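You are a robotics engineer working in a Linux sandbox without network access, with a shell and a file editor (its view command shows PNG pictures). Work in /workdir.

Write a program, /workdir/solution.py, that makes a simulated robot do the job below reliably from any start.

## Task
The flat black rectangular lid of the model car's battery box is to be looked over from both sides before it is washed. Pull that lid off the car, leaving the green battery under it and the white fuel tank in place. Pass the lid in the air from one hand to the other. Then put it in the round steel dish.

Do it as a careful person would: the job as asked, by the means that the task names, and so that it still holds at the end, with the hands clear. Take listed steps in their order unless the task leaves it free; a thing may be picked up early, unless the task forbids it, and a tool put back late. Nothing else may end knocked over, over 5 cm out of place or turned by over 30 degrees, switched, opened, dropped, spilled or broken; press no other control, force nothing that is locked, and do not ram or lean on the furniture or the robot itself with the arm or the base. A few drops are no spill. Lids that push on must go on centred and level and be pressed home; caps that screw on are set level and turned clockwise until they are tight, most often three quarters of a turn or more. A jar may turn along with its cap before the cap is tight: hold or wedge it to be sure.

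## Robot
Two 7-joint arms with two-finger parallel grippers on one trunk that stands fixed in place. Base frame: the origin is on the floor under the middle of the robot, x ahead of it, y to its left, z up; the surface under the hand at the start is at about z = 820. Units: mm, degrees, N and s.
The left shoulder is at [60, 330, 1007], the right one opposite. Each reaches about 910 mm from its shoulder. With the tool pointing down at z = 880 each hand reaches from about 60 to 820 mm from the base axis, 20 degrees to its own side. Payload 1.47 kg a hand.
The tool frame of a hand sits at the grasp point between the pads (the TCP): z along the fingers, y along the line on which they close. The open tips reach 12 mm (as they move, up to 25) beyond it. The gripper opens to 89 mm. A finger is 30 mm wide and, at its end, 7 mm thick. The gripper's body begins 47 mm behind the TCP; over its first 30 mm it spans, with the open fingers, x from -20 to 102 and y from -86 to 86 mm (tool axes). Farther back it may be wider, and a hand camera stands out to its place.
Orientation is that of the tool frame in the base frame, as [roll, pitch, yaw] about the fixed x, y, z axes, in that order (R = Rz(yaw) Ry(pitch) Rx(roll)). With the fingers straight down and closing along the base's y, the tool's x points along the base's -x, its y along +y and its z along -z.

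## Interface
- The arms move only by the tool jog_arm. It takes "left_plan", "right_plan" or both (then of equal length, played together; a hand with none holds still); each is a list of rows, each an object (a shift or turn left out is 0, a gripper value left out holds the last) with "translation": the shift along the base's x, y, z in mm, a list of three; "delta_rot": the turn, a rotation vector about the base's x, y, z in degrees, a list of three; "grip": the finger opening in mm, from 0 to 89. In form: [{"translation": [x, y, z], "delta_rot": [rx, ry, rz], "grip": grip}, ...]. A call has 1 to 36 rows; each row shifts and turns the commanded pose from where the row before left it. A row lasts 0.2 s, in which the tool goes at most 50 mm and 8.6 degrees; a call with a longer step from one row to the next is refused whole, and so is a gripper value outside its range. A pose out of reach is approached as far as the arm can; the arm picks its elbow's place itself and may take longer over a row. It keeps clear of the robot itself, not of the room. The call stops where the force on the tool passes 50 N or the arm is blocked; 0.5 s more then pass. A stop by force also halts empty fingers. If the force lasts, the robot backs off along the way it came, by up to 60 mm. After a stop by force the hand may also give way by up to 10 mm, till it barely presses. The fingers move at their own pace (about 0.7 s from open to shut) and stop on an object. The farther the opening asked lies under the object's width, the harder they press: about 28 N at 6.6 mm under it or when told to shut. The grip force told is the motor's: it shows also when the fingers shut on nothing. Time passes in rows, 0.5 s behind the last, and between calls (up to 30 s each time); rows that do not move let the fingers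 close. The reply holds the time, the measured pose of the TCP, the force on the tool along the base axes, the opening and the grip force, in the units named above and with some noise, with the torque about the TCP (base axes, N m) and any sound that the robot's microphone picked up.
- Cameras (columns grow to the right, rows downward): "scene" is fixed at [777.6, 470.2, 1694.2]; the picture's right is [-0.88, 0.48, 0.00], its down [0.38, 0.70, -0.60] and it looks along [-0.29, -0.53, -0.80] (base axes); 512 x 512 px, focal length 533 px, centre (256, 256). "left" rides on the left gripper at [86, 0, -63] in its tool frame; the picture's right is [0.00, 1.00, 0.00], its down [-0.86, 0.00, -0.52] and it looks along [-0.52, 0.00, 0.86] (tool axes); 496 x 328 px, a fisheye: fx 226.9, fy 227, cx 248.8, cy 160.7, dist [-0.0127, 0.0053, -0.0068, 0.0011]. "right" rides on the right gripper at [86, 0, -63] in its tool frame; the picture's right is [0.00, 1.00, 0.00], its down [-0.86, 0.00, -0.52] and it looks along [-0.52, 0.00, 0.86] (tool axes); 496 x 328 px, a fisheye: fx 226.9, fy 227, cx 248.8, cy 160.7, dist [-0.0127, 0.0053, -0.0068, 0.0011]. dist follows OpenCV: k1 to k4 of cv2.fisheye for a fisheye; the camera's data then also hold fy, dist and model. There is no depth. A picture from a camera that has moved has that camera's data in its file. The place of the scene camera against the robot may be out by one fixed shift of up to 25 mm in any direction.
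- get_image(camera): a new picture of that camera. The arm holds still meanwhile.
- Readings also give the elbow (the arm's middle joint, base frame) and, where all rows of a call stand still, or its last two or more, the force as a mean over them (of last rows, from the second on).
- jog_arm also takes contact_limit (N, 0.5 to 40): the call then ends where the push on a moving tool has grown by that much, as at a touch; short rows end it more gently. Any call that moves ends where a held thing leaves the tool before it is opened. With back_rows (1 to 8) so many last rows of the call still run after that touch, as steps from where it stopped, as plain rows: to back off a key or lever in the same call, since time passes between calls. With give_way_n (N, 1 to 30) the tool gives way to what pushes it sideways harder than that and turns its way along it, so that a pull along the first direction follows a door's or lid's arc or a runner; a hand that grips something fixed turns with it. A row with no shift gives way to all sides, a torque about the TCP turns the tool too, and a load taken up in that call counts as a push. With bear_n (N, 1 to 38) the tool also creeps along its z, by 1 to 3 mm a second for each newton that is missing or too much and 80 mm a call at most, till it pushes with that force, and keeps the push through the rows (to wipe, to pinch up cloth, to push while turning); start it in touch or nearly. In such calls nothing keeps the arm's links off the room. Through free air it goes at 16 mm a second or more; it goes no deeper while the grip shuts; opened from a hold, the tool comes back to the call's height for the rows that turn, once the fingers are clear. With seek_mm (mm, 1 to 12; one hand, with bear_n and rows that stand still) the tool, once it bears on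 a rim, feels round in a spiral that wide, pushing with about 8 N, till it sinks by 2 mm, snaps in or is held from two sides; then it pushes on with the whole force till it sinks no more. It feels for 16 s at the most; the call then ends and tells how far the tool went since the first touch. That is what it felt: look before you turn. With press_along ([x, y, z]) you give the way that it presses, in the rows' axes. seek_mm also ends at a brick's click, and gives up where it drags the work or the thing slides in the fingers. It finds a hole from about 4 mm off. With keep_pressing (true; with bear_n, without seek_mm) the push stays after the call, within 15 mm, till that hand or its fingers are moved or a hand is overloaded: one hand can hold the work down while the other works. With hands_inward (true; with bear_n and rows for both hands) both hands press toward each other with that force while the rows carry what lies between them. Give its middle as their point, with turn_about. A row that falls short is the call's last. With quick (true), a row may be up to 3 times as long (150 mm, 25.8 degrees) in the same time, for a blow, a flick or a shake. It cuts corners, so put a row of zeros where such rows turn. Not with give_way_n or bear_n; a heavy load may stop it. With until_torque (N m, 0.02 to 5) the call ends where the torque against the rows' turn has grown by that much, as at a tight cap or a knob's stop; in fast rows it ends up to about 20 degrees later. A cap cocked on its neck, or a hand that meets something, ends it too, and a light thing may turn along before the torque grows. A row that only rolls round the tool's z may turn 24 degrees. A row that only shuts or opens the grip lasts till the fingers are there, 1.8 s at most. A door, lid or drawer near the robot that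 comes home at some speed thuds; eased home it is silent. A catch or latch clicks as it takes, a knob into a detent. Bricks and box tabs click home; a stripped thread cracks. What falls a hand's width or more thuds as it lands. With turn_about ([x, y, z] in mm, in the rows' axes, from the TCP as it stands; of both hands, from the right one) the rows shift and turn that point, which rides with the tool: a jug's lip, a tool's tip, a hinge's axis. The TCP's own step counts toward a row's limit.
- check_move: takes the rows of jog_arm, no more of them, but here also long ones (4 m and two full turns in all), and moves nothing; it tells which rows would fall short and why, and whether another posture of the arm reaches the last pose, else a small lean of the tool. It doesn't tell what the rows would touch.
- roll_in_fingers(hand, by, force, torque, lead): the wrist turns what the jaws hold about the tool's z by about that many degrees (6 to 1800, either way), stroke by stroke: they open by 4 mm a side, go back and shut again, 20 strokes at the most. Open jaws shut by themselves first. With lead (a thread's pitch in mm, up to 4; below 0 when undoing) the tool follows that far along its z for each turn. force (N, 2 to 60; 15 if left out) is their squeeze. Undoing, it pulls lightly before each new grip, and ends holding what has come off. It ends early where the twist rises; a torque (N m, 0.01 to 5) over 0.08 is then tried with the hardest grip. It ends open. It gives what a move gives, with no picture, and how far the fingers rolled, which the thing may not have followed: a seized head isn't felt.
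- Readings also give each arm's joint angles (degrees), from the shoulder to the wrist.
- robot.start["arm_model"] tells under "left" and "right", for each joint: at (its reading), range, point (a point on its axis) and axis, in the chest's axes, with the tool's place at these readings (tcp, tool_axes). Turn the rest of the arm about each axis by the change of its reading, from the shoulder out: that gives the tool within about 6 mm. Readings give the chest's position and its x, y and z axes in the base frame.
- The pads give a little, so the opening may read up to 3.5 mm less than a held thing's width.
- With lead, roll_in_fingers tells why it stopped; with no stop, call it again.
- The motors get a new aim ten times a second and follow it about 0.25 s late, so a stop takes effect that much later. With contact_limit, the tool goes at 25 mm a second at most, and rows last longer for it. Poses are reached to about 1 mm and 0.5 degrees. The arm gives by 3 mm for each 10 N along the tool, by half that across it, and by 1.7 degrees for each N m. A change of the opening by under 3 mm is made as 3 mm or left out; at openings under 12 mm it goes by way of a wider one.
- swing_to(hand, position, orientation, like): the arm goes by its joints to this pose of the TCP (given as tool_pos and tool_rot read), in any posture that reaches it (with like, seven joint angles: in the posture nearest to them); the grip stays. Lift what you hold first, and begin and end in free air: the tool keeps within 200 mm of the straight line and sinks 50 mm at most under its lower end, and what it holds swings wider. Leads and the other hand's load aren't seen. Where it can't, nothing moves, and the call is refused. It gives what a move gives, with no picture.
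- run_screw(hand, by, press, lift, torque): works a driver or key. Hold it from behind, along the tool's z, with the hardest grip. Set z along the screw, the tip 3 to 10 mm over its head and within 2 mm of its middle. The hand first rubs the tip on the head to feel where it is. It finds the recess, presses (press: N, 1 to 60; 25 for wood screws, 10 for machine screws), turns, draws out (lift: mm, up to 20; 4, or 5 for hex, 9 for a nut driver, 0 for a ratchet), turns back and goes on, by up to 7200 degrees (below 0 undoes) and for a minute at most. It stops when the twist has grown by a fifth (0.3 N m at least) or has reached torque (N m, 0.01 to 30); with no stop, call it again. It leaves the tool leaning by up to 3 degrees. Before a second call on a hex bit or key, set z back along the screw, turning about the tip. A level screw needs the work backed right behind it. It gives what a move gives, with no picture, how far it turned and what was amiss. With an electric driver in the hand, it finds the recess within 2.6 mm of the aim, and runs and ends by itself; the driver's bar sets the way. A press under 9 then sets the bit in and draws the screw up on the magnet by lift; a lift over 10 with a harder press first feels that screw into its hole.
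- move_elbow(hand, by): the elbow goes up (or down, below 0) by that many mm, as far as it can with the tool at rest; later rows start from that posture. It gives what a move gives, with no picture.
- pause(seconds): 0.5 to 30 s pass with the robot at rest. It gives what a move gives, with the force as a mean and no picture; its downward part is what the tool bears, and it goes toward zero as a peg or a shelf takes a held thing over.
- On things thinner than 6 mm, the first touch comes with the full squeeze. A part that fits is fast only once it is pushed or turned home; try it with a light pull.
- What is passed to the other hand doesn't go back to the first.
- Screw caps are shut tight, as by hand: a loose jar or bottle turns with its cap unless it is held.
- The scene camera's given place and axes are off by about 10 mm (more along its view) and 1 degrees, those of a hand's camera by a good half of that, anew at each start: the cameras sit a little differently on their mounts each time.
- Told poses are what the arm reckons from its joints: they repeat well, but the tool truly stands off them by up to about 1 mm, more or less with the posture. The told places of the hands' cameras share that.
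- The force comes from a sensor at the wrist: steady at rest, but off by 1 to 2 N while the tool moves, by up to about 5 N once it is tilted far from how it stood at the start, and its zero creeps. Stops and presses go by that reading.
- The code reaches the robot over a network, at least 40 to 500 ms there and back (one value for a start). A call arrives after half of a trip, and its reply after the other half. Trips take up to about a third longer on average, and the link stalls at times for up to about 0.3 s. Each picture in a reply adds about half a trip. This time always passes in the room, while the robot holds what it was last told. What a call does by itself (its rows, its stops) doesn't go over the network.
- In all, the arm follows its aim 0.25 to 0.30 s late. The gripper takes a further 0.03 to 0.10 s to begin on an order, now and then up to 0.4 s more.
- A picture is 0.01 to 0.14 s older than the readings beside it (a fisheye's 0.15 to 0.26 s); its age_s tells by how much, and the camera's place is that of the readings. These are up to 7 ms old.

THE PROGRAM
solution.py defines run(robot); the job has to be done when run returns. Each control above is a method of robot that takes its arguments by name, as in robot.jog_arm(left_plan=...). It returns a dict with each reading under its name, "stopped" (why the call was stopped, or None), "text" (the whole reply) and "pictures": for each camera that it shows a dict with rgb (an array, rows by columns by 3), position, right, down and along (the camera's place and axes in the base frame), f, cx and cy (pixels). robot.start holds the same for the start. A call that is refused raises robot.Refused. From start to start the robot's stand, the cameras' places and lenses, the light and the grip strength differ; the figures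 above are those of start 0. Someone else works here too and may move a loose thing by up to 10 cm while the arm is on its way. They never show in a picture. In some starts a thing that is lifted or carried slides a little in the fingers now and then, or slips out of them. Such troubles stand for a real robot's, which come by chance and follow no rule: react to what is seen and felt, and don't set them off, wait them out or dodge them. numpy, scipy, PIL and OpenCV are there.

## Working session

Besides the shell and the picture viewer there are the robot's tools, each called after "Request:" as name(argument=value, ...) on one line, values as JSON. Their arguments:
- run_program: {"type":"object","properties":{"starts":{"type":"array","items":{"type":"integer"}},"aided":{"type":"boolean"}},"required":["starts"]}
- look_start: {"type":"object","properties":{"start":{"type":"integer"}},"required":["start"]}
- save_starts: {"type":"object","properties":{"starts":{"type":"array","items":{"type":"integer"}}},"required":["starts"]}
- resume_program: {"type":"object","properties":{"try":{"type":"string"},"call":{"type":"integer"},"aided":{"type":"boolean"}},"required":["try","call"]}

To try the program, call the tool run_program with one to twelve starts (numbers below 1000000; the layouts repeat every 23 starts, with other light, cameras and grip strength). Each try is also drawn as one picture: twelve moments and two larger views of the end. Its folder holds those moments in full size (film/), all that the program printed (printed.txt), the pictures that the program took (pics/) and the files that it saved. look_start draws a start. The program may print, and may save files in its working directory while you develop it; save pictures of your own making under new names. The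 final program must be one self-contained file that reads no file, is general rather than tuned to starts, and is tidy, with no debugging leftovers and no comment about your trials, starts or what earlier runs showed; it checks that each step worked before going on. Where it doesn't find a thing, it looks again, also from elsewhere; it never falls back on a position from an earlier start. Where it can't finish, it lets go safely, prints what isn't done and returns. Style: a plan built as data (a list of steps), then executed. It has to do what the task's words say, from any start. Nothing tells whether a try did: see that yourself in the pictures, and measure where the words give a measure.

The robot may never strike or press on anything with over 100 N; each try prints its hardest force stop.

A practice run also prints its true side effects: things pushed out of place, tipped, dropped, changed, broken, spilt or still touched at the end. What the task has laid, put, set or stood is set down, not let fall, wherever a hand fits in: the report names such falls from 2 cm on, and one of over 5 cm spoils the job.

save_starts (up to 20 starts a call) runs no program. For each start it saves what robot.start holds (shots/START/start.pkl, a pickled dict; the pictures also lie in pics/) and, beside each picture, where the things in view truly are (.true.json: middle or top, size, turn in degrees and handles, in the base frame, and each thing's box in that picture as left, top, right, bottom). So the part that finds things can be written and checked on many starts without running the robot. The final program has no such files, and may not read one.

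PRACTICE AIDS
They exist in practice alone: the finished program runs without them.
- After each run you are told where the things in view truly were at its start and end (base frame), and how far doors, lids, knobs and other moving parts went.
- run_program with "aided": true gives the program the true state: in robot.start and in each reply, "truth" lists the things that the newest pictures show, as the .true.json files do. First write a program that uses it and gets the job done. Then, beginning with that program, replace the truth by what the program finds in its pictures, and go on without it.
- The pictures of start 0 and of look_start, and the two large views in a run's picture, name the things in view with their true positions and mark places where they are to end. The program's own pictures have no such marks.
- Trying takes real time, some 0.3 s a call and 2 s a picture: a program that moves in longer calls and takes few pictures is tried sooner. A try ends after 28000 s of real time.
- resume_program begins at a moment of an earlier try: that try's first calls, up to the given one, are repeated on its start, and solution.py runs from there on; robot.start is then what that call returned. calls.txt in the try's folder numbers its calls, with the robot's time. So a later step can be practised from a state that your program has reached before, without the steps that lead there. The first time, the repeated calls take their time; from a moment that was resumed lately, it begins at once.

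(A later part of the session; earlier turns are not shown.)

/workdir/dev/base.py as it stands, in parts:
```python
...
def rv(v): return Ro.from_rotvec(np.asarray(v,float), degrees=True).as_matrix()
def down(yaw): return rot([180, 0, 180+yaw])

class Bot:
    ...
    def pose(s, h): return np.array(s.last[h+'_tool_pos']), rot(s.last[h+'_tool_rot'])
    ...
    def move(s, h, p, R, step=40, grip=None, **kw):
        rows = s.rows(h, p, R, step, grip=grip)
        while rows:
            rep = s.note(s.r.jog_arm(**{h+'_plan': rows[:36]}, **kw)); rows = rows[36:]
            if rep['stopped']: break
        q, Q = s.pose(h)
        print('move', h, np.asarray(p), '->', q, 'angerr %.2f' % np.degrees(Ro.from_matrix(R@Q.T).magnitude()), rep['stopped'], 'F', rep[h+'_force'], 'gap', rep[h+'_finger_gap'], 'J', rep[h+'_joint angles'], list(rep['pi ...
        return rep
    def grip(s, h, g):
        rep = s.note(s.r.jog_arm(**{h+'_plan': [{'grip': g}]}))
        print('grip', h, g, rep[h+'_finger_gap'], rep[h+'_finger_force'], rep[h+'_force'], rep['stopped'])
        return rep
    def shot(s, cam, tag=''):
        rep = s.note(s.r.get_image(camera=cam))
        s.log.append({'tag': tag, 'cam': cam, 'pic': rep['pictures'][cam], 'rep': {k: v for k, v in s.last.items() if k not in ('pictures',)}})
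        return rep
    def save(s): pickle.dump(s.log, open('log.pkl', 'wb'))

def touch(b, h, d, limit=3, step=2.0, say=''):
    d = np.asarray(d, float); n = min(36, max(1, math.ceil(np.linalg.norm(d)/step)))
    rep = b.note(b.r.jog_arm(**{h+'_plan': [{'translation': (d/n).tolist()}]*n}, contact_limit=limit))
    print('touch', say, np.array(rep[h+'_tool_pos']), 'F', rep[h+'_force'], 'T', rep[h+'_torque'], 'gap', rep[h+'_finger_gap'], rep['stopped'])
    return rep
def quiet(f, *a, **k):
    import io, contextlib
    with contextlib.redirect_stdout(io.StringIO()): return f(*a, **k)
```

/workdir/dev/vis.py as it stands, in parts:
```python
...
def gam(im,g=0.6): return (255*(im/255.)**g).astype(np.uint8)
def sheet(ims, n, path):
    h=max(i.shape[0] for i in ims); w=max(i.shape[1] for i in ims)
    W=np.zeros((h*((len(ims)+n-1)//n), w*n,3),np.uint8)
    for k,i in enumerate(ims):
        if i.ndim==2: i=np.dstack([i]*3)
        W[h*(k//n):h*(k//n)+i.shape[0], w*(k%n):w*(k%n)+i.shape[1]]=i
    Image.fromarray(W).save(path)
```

View /workdir/view/a.png

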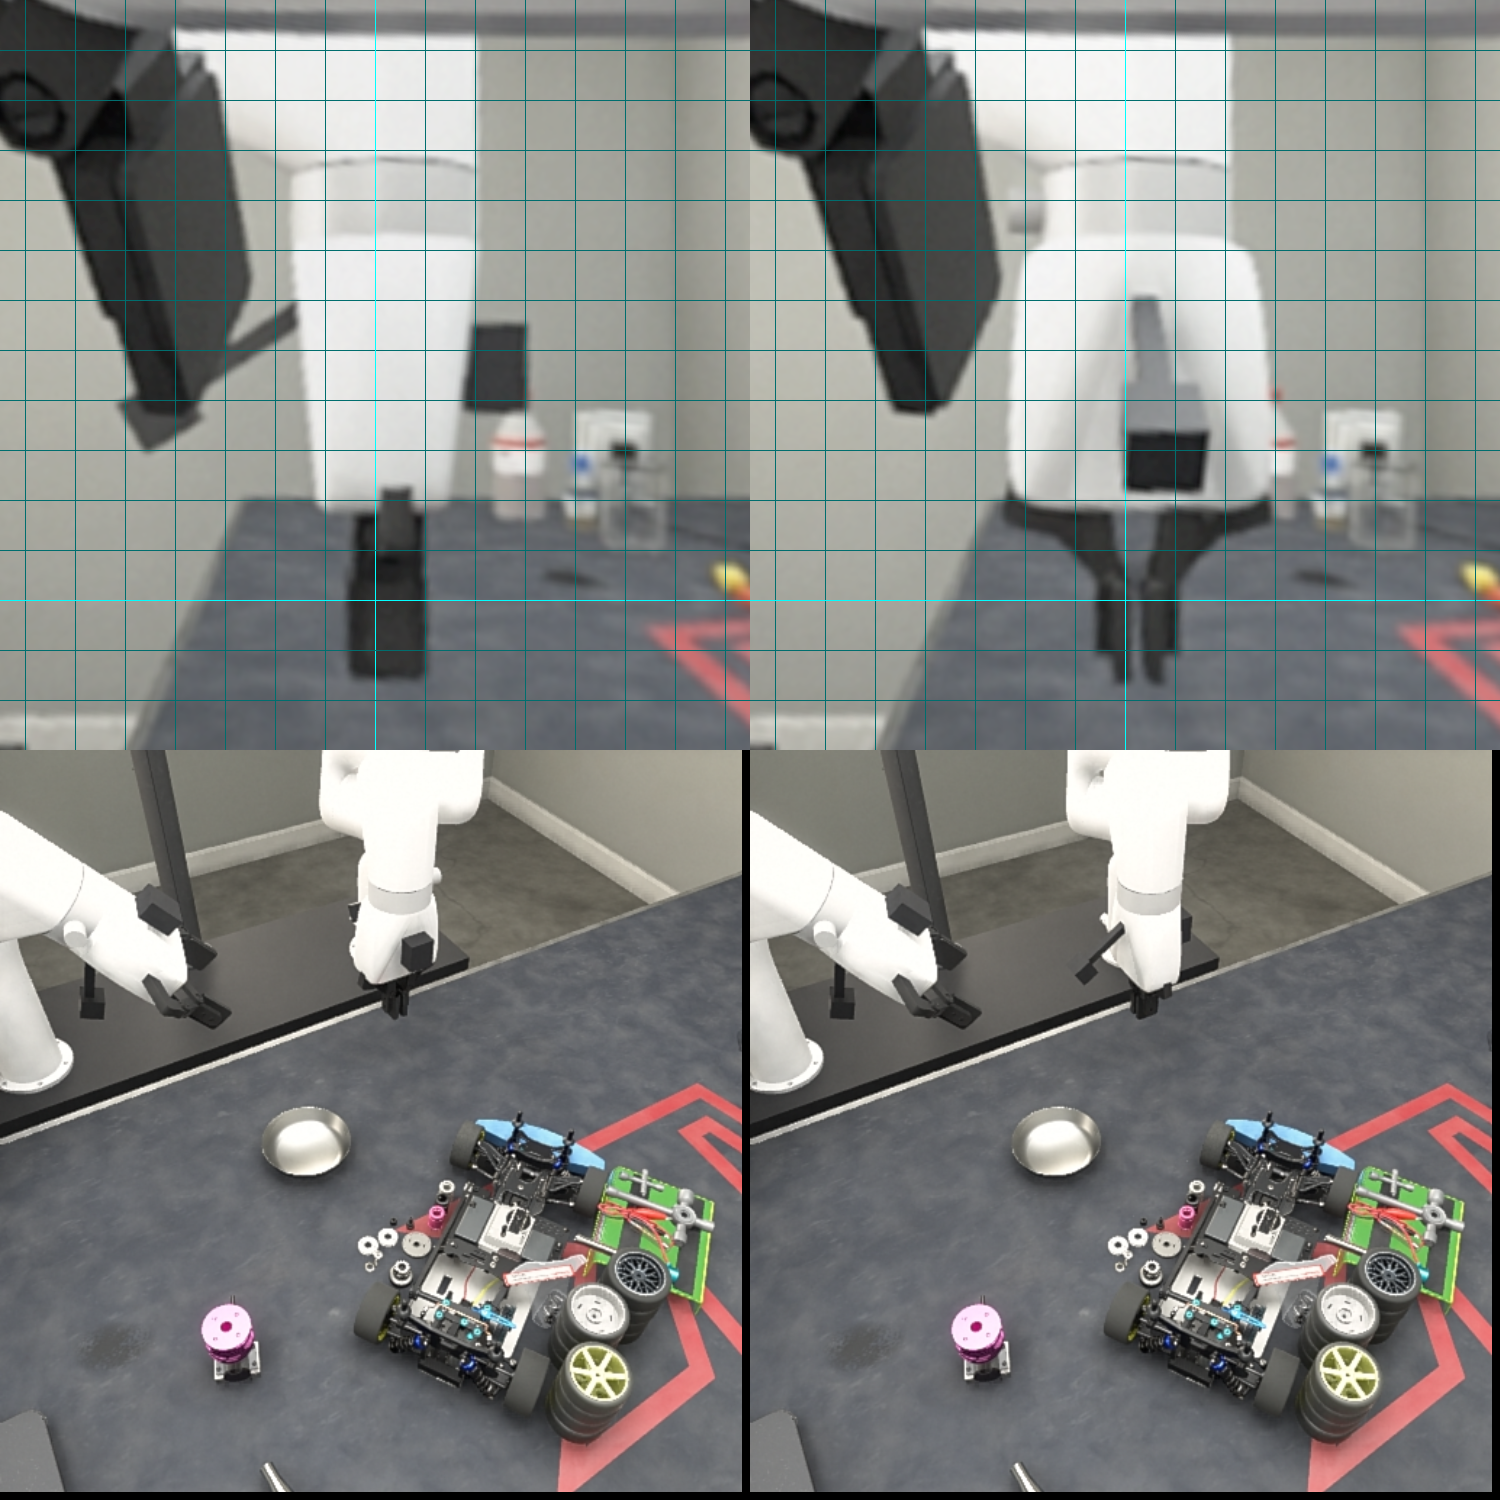

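```bash
cd /workdir; cat > dev/ex6.py <<'E'
def ori(yaw, lean=(0,0,0)): return rv(lean)@down(yaw)
def heard(rep): return [l for l in rep['text'].split('\n') if 'heard' in l]
def rel(b, h, say):
    t = b.truth['battery box lid']; p, R = b.pose(h)
    print('REL', say, 't', b.last['clock'], R.T@(np.array(t['centre'])-p), 'lid', t['centre'], t['yaw'], t['tilt'], 'gap', b.last[h+'_finger_gap'], b.last[h+'_finger_force'], b.last['stopped'], heard(b.last), 'dish', b.truth['steel parts dish']['centre'])
def run(robot):
    b = Bot(robot)
    h = 'left'
    quiet(b.move, 'right', [330,-220,1100], down(-30))
    lid = b.truth['battery box lid']; c = np.array(lid['centre']); c[2] = 861.5
    quiet(b.move, h, c+[-30,0,90], down(33), grip=20)
    b.shot(h, 'over')
    lid = b.truth['battery box lid']; c = np.array(lid['centre']); c[2] = 861.5
    a = np.radians(lid['yaw']); u = -np.array([np.cos(a), np.sin(a), 0]); v = np.array([-np.sin(a), np.cos(a), 0])
    yaw = lid['yaw']+90; R = down(yaw)
    quiet(b.move, h, c+15*u-9*v+[0,0,60], R)
    quiet(b.move, h, c+15*u-9*v+[0,0,34], R)
    touch(b, h, [0,0,-15], step=1.0, say='nub')
    b.grip(h, 0)
    b.shot(h, 'gripped'); rel(b, h, 'gripped')
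    quiet(b.move, h, b.pose(h)[0]+[0,0,12], R, step=2); rel(b, h, 'pulled')
    quiet(b.move, h, b.pose(h)[0]+[0,0,45], R, step=10); rel(b, h, 'up')
    b.shot(h, 'up'); rel(b, h, 'up')
    p, Q = b.pose(h)
    M = np.array([u, np.cross([0,0,1], u), [0,0,1]]).T   # lid axes: long, across, up
    lidR = Q.T@M; lidp = Q.T@(np.array([*b.truth['battery box lid']['centre'][:2], p[2]-25.2])-p)
    quiet(b.move, h, p-120*v+[0,0,10], R, step=25); rel(b, h, 'off car')
    RL = ori(0, [-20,0,0])
    quiet(b.move, h, [400,140,950], RL, step=25); rel(b, h, 'at meeting')
    b.shot(h, 'meeting'); rel(b, h, 'at meeting')
    p, Q = b.pose(h); M = Q@lidR; o = p+Q@lidp
    U, W, N = M.T
    th = np.radians(65)
    z = np.sin(th)*U-np.cos(th)*N; x = np.cos(th)*U+np.sin(th)*N; RR = np.array([x, np.cross(z, x), z]).T
    tip = o-13*U-6*N
    g = tip-25.3*z
    b.move('right', g-130*z, RR, grip=50)
    b.shot('right', 'far'); rel(b, h, 'far')
    b.move('right', g-50*z, RR)
    b.shot('right', 'near'); b.shot('left', 'near'); rel(b, h, 'near')
    b.move('right', g, RR, step=5, contact_limit=4)
    b.shot('right', 'at'); b.shot('scene', 'at'); rel(b, h, 'at')
    b.grip('right', 0); print(b.last['left_force'])
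    b.shot('right', 'both'); rel(b, 'right', 'both')
    b.grip('left', 20); print(b.last['right_force'])
    p, Q = b.pose(h)
    quiet(b.move, h, p-30*Q[:,2], Q, step=10)
    quiet(b.move, h, [330,300,1050], down(0))
    b.shot('right', 'passed'); rel(b, 'right', 'passed')
    p, Q = b.pose('right')
    off = np.array(b.truth['battery box lid']['centre'])-p
    d = np.array(b.truth['steel parts dish']['centre'])
    quiet(b.move, 'right', d-off+[0,0,80], Q, step=25)
    b.shot('right', 'over dish'); rel(b, 'right', 'over dish')
    d = np.array(b.truth['steel parts dish']['centre'])
    quiet(b.move, 'right', d-off+[0,0,25], Q, step=15)
    touch(b, 'right', [0,0,-35], step=1.5, say='dish')
    b.shot('right', 'down'); b.shot('scene', 'down'); rel(b, 'right', 'down')
    b.grip('right', 38)
    p, Q = b.pose('right')
    quiet(b.move, 'right', p+[0,0,80], Q, step=15)
    b.shot('right', 'end'); rel(b, 'right', 'end')
    b.save()
E
cat dev/base.py dev/ex6.py > solution.py
```

```text
(no output)
```

Request:
run_program(starts=[2], aided=true)

```text
start 2: the program ran to its end; ended at 51 s after 37 calls; force stops 0; side effects: none; picture: runs/009_start2/film.png
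truly, at the start (base frame, mm): model car middle [741.0, 78.0, 880.0], turned -57.0 degrees; battery box lid middle [717.0, 60.0, 860.0], turned -57.0 degrees; steel parts dish middle [500.0, -50.0, 832.0], turned -90.0 degrees; front foam wheel middle [616.0, 123.0, 850.0], turned -57.0 degrees; front left steering knuckle middle [624.0, 128.0, 850.0], turned to -0.0 degrees (shut -18.0, open 18.0)
truly, at the end (base frame, mm): model car middle [742.0, 77.0, 880.0], turned -57.0 degrees; battery box lid middle [501.0, -53.0, 831.0], turned -90.0 degrees; steel parts dish middle [500.0, -50.0, 832.0], turned -90.0 degrees; pinion gear middle [654.0, -11.0, 824.0], turned -90.0 degrees; clutch shoe middle [667.0, -54.0, 822.0], turned -51.0 degrees; clutch shoe middle [669.0, -28.0, 822.0], turned -54.0 degrees; clutch nut middle [669.0, 4.0, 830.0], turned -80.0 degrees; cup washer middle [683.0, -49.0, 821.0], turned -90.0 degrees; thrust ring middle [692.0, -66.0, 821.0], turned -90.0 degrees; exhaust coupler middle [667.0, 50.0, 833.0], turned -90.0 degrees; exhaust coupler middle [655.0, 65.0, 833.0], turned -90.0 degrees; exhaust coupler middle [681.0, 33.0, 833.0], turned -90.0 degrees; flywheel middle [695.0, -4.0, 826.0], turned -54.0 degrees; wheel nut middle [609.0, 117.0, 850.0], turned -57.0 degrees; clutch bell middle [722.0, -42.0, 833.0], turned -90.0 degrees; front foam wheel middle [616.0, 122.0, 850.0], turned -57.0 degrees
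truly, parts that move: front left steering knuckle turns from -18 (shut) to 18 (open) degrees: -0 at the start, -0 to -0 on the way, -0 at the end; tank lid turns from 0 (shut) to 85 (open) degrees: -0 at the start, -0 to -0 on the way, -0 at the end; front belt pulley turns from 0 (shut) to 360 (open) degrees: 1.4 at the start, 1.1 to 2.2 on the way, 2.2 at the end; front left tie rod turns from -20 (shut) to 20 (open) degrees: 0 at the start, 0 to 0 on the way, 0 at the end; front left suspension arm turns from 0 (shut) to 4 (open) degrees: -0 at the start, -0 to -0 on the way, -0 at the end; front right tie rod turns from -20 (shut) to 20 (open) degrees: 0 at the start, 0 to 0 on the way, 0 at the end; front right suspension arm turns from 0 (shut) to 4 (open) degrees: -0 at the start, -0 to -0 on the way, -0 at the end
eard: pop'] dish [500.0, -50.0, 832.0]
REL up t 16.9 [ -9.97 -15.28  26.42] lid [718.0, 61.0, 917.0] -57.0 0 gap 5.5 26.6 None [] dish [500.0, -50.0, 832.0]
REL up t 16.9 [ -9.97 -15.28  26.42] lid [718.0, 61.0, 917.0] -57.0 0 gap 5.5 26.6 None [] dish [500.0, -50.0, 832.0]
REL off car t 19.1 [ -9.17 -15.51  26.77] lid [617.0, -5.0, 927.0] -57.0 0 gap 5.5 27.3 None [] dish [500.0, -50.0, 832.0]
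REL at meeting t 22.0 [ -9.92 -16.05  25.84] lid [409.0, 116.0, 931.0] -90.0 21 gap 5.5 27.5 None [] dish [500.0, -50.0, 832.0]
REL at meeting t 22.0 [ -9.92 -16.05  25.84] lid [409.0, 116.0, 931.0] -90.0 21 gap 5.5 27.5 None [] dish [500.0, -50.0, 832.0]
move right [ 409.92   -5.96 1041.32] -> [ 410.5   -6.2 1041.5] angerr 0.25 None F [-0.6, 0.1, 0.1] gap 49.9 J [35.3, -15.2, -6.0, 132.0, 50.1, 50.9, -89.6] []
REL far t 25.2 [ -9.12 -15.41  25.97] lid [409.0, 116.0, 931.0] -90.0 21 gap 5.5 26.9 None [] dish [500.0, -50.0, 832.0]
move right [409.49  50.01 984.16] -> [409.3  50.7 983.2] angerr 0.34 None F [-0.6, 0.1, 0.5] gap 49.9 J [39.8, -5.5, -1.8, 131.6, 59.1, 39.7, -94.8] []
REL near t 27.2 [ -9.12 -15.41  25.97] lid [409.0, 116.0, 931.0] -90.0 21 gap 5.5 26.8 None [] dish [500.0, -50.0, 832.0]
move right [409.23  84.99 948.44] -> [409.2  84.4 948.6] angerr 0.38 None F [-0.9, 0.2, 0.3] gap 49.9 J [41.7, 1.8, 0.4, 128.8, 65.6, 35.2, -99.1] []
REL at t 30.9 [ -9.22 -15.41  25.97] lid [409.0, 116.0, 931.0] -90.0 20 gap 5.5 26.7 None [] dish [500.0, -50.0, 832.0]
grip right 0 28.3 28.2 [-0.8, 0.3, 0.4] None
[0.1, 0.1, -0.3]
REL both t 33.2 [10.2   0.05 34.7 ] lid [409.0, 116.0, 931.0] -90.0 20 gap 28.3 28.2 None [] dish [500.0, -50.0, 832.0]
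grip left 20 20.0 0.0 [0.2, -0.1, -0.1] None
[-0.9, 0.2, 0.5]
REL passed t 38.3 [10.34 -0.05 34.56] lid [409.0, 116.0, 931.0] -90.0 20 gap 28.3 27.9 None [] dish [500.0, -50.0, 832.0]
REL over dish t 41.1 [10.63 -0.14 35.41] lid [500.0, -50.0, 912.0] -90.0 21 gap 28.3 27.8 None [] dish [500.0, -50.0, 832.0]
touch dish [500.8 -81.8 859. ] F [-0.7, 0.3, 0.9] T [-0.02, -0.07, -0.09] gap 28.3 stopped in row 13 (right hand): the force on the tool changed by as much as was asked; the commanded pose now lies on the row's line, as far along as the tool got
REL down t 46.6 [10.07  0.46 35.12] lid [501.0, -50.0, 841.0] -90.0 20 gap 28.3 27.7 None [] dish [500.0, -50.0, 832.0]
grip right 38 38.4 0.1 [-0.9, 0.3, 0.3] None
REL end t 50.7 [-55.58   2.13  96.78] lid [501.0, -53.0, 831.0] -90.0 0 gap 38.4 0.0 None [] dish [500.0, -50.0, 832.0]
```

```bash
cd /workdir; python3 - <<'E'
import sys; sys.path.insert(0,'dev')
from vis import *
L=pickle.load(open('runs/009_start2/log.pkl','rb'))
ims=[]
for e in L[3:]:
    im=gam(e['pic']['rgb'],.75)
    if e['cam']=='scene': im=im[100:428,:496].copy()
    cv2.putText(im,e['cam']+' '+e['tag'],(5,20),0,.6,(255,255,0),1); ims.append(im)
sheet(ims,3,'view/a.png')
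E
```

```text
(no output)
```

View /workdir/view/a.png

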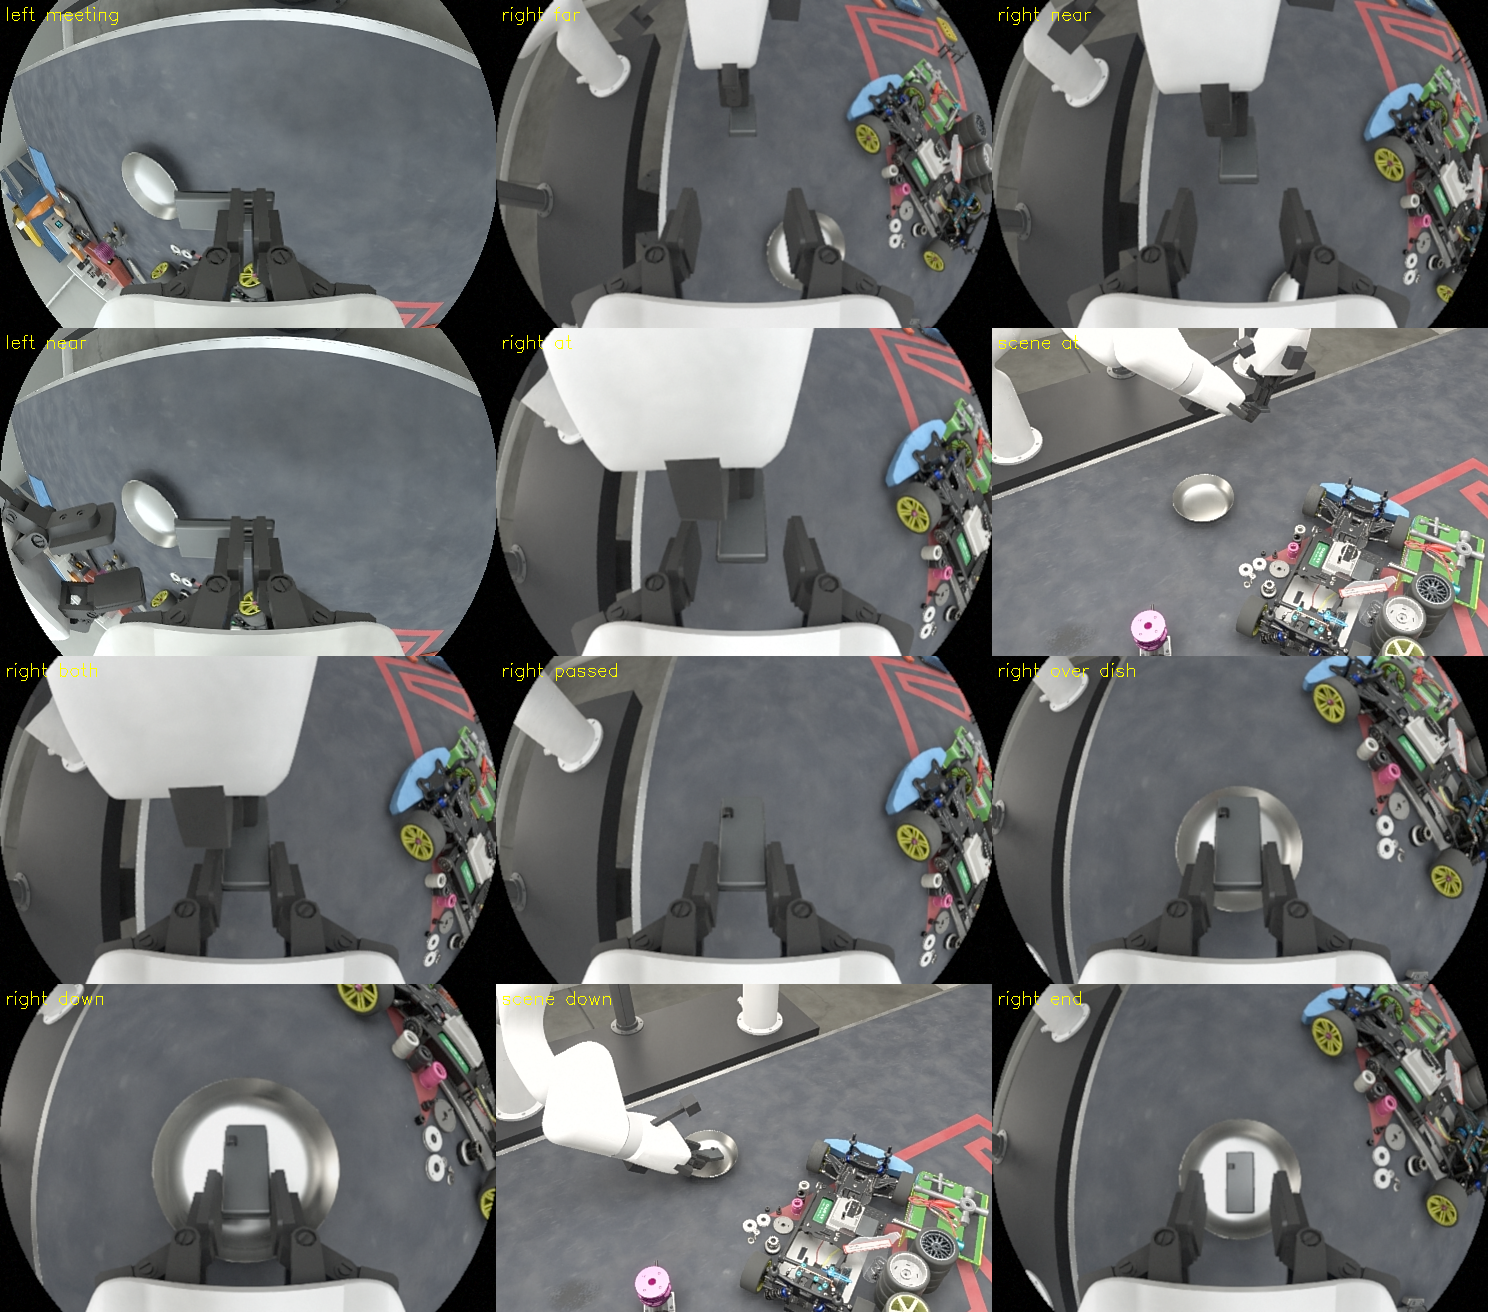

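```bash
cd /workdir; python3 - <<'E'
s=open('dev/ex6.py').read()
s=s.replace("def run(robot):\n    b = Bot(robot)\n","def run(robot):\n    import contextlib, traceback\n    b = Bot(robot)\n    with open('out.txt','w') as f, contextlib.redirect_stdout(f):\n        try: job(b)\n        except Exception: print(traceback.format_exc())\n    b.save()\ndef job(b):\n")
s=s.replace("b.shot('scene', 'at'); ","").replace("b.shot('scene', 'down'); ","")
open('dev/ex7.py','w').write(s)
E
cat dev/base.py dev/ex7.py > solution.py
```

```text
(no output)
```

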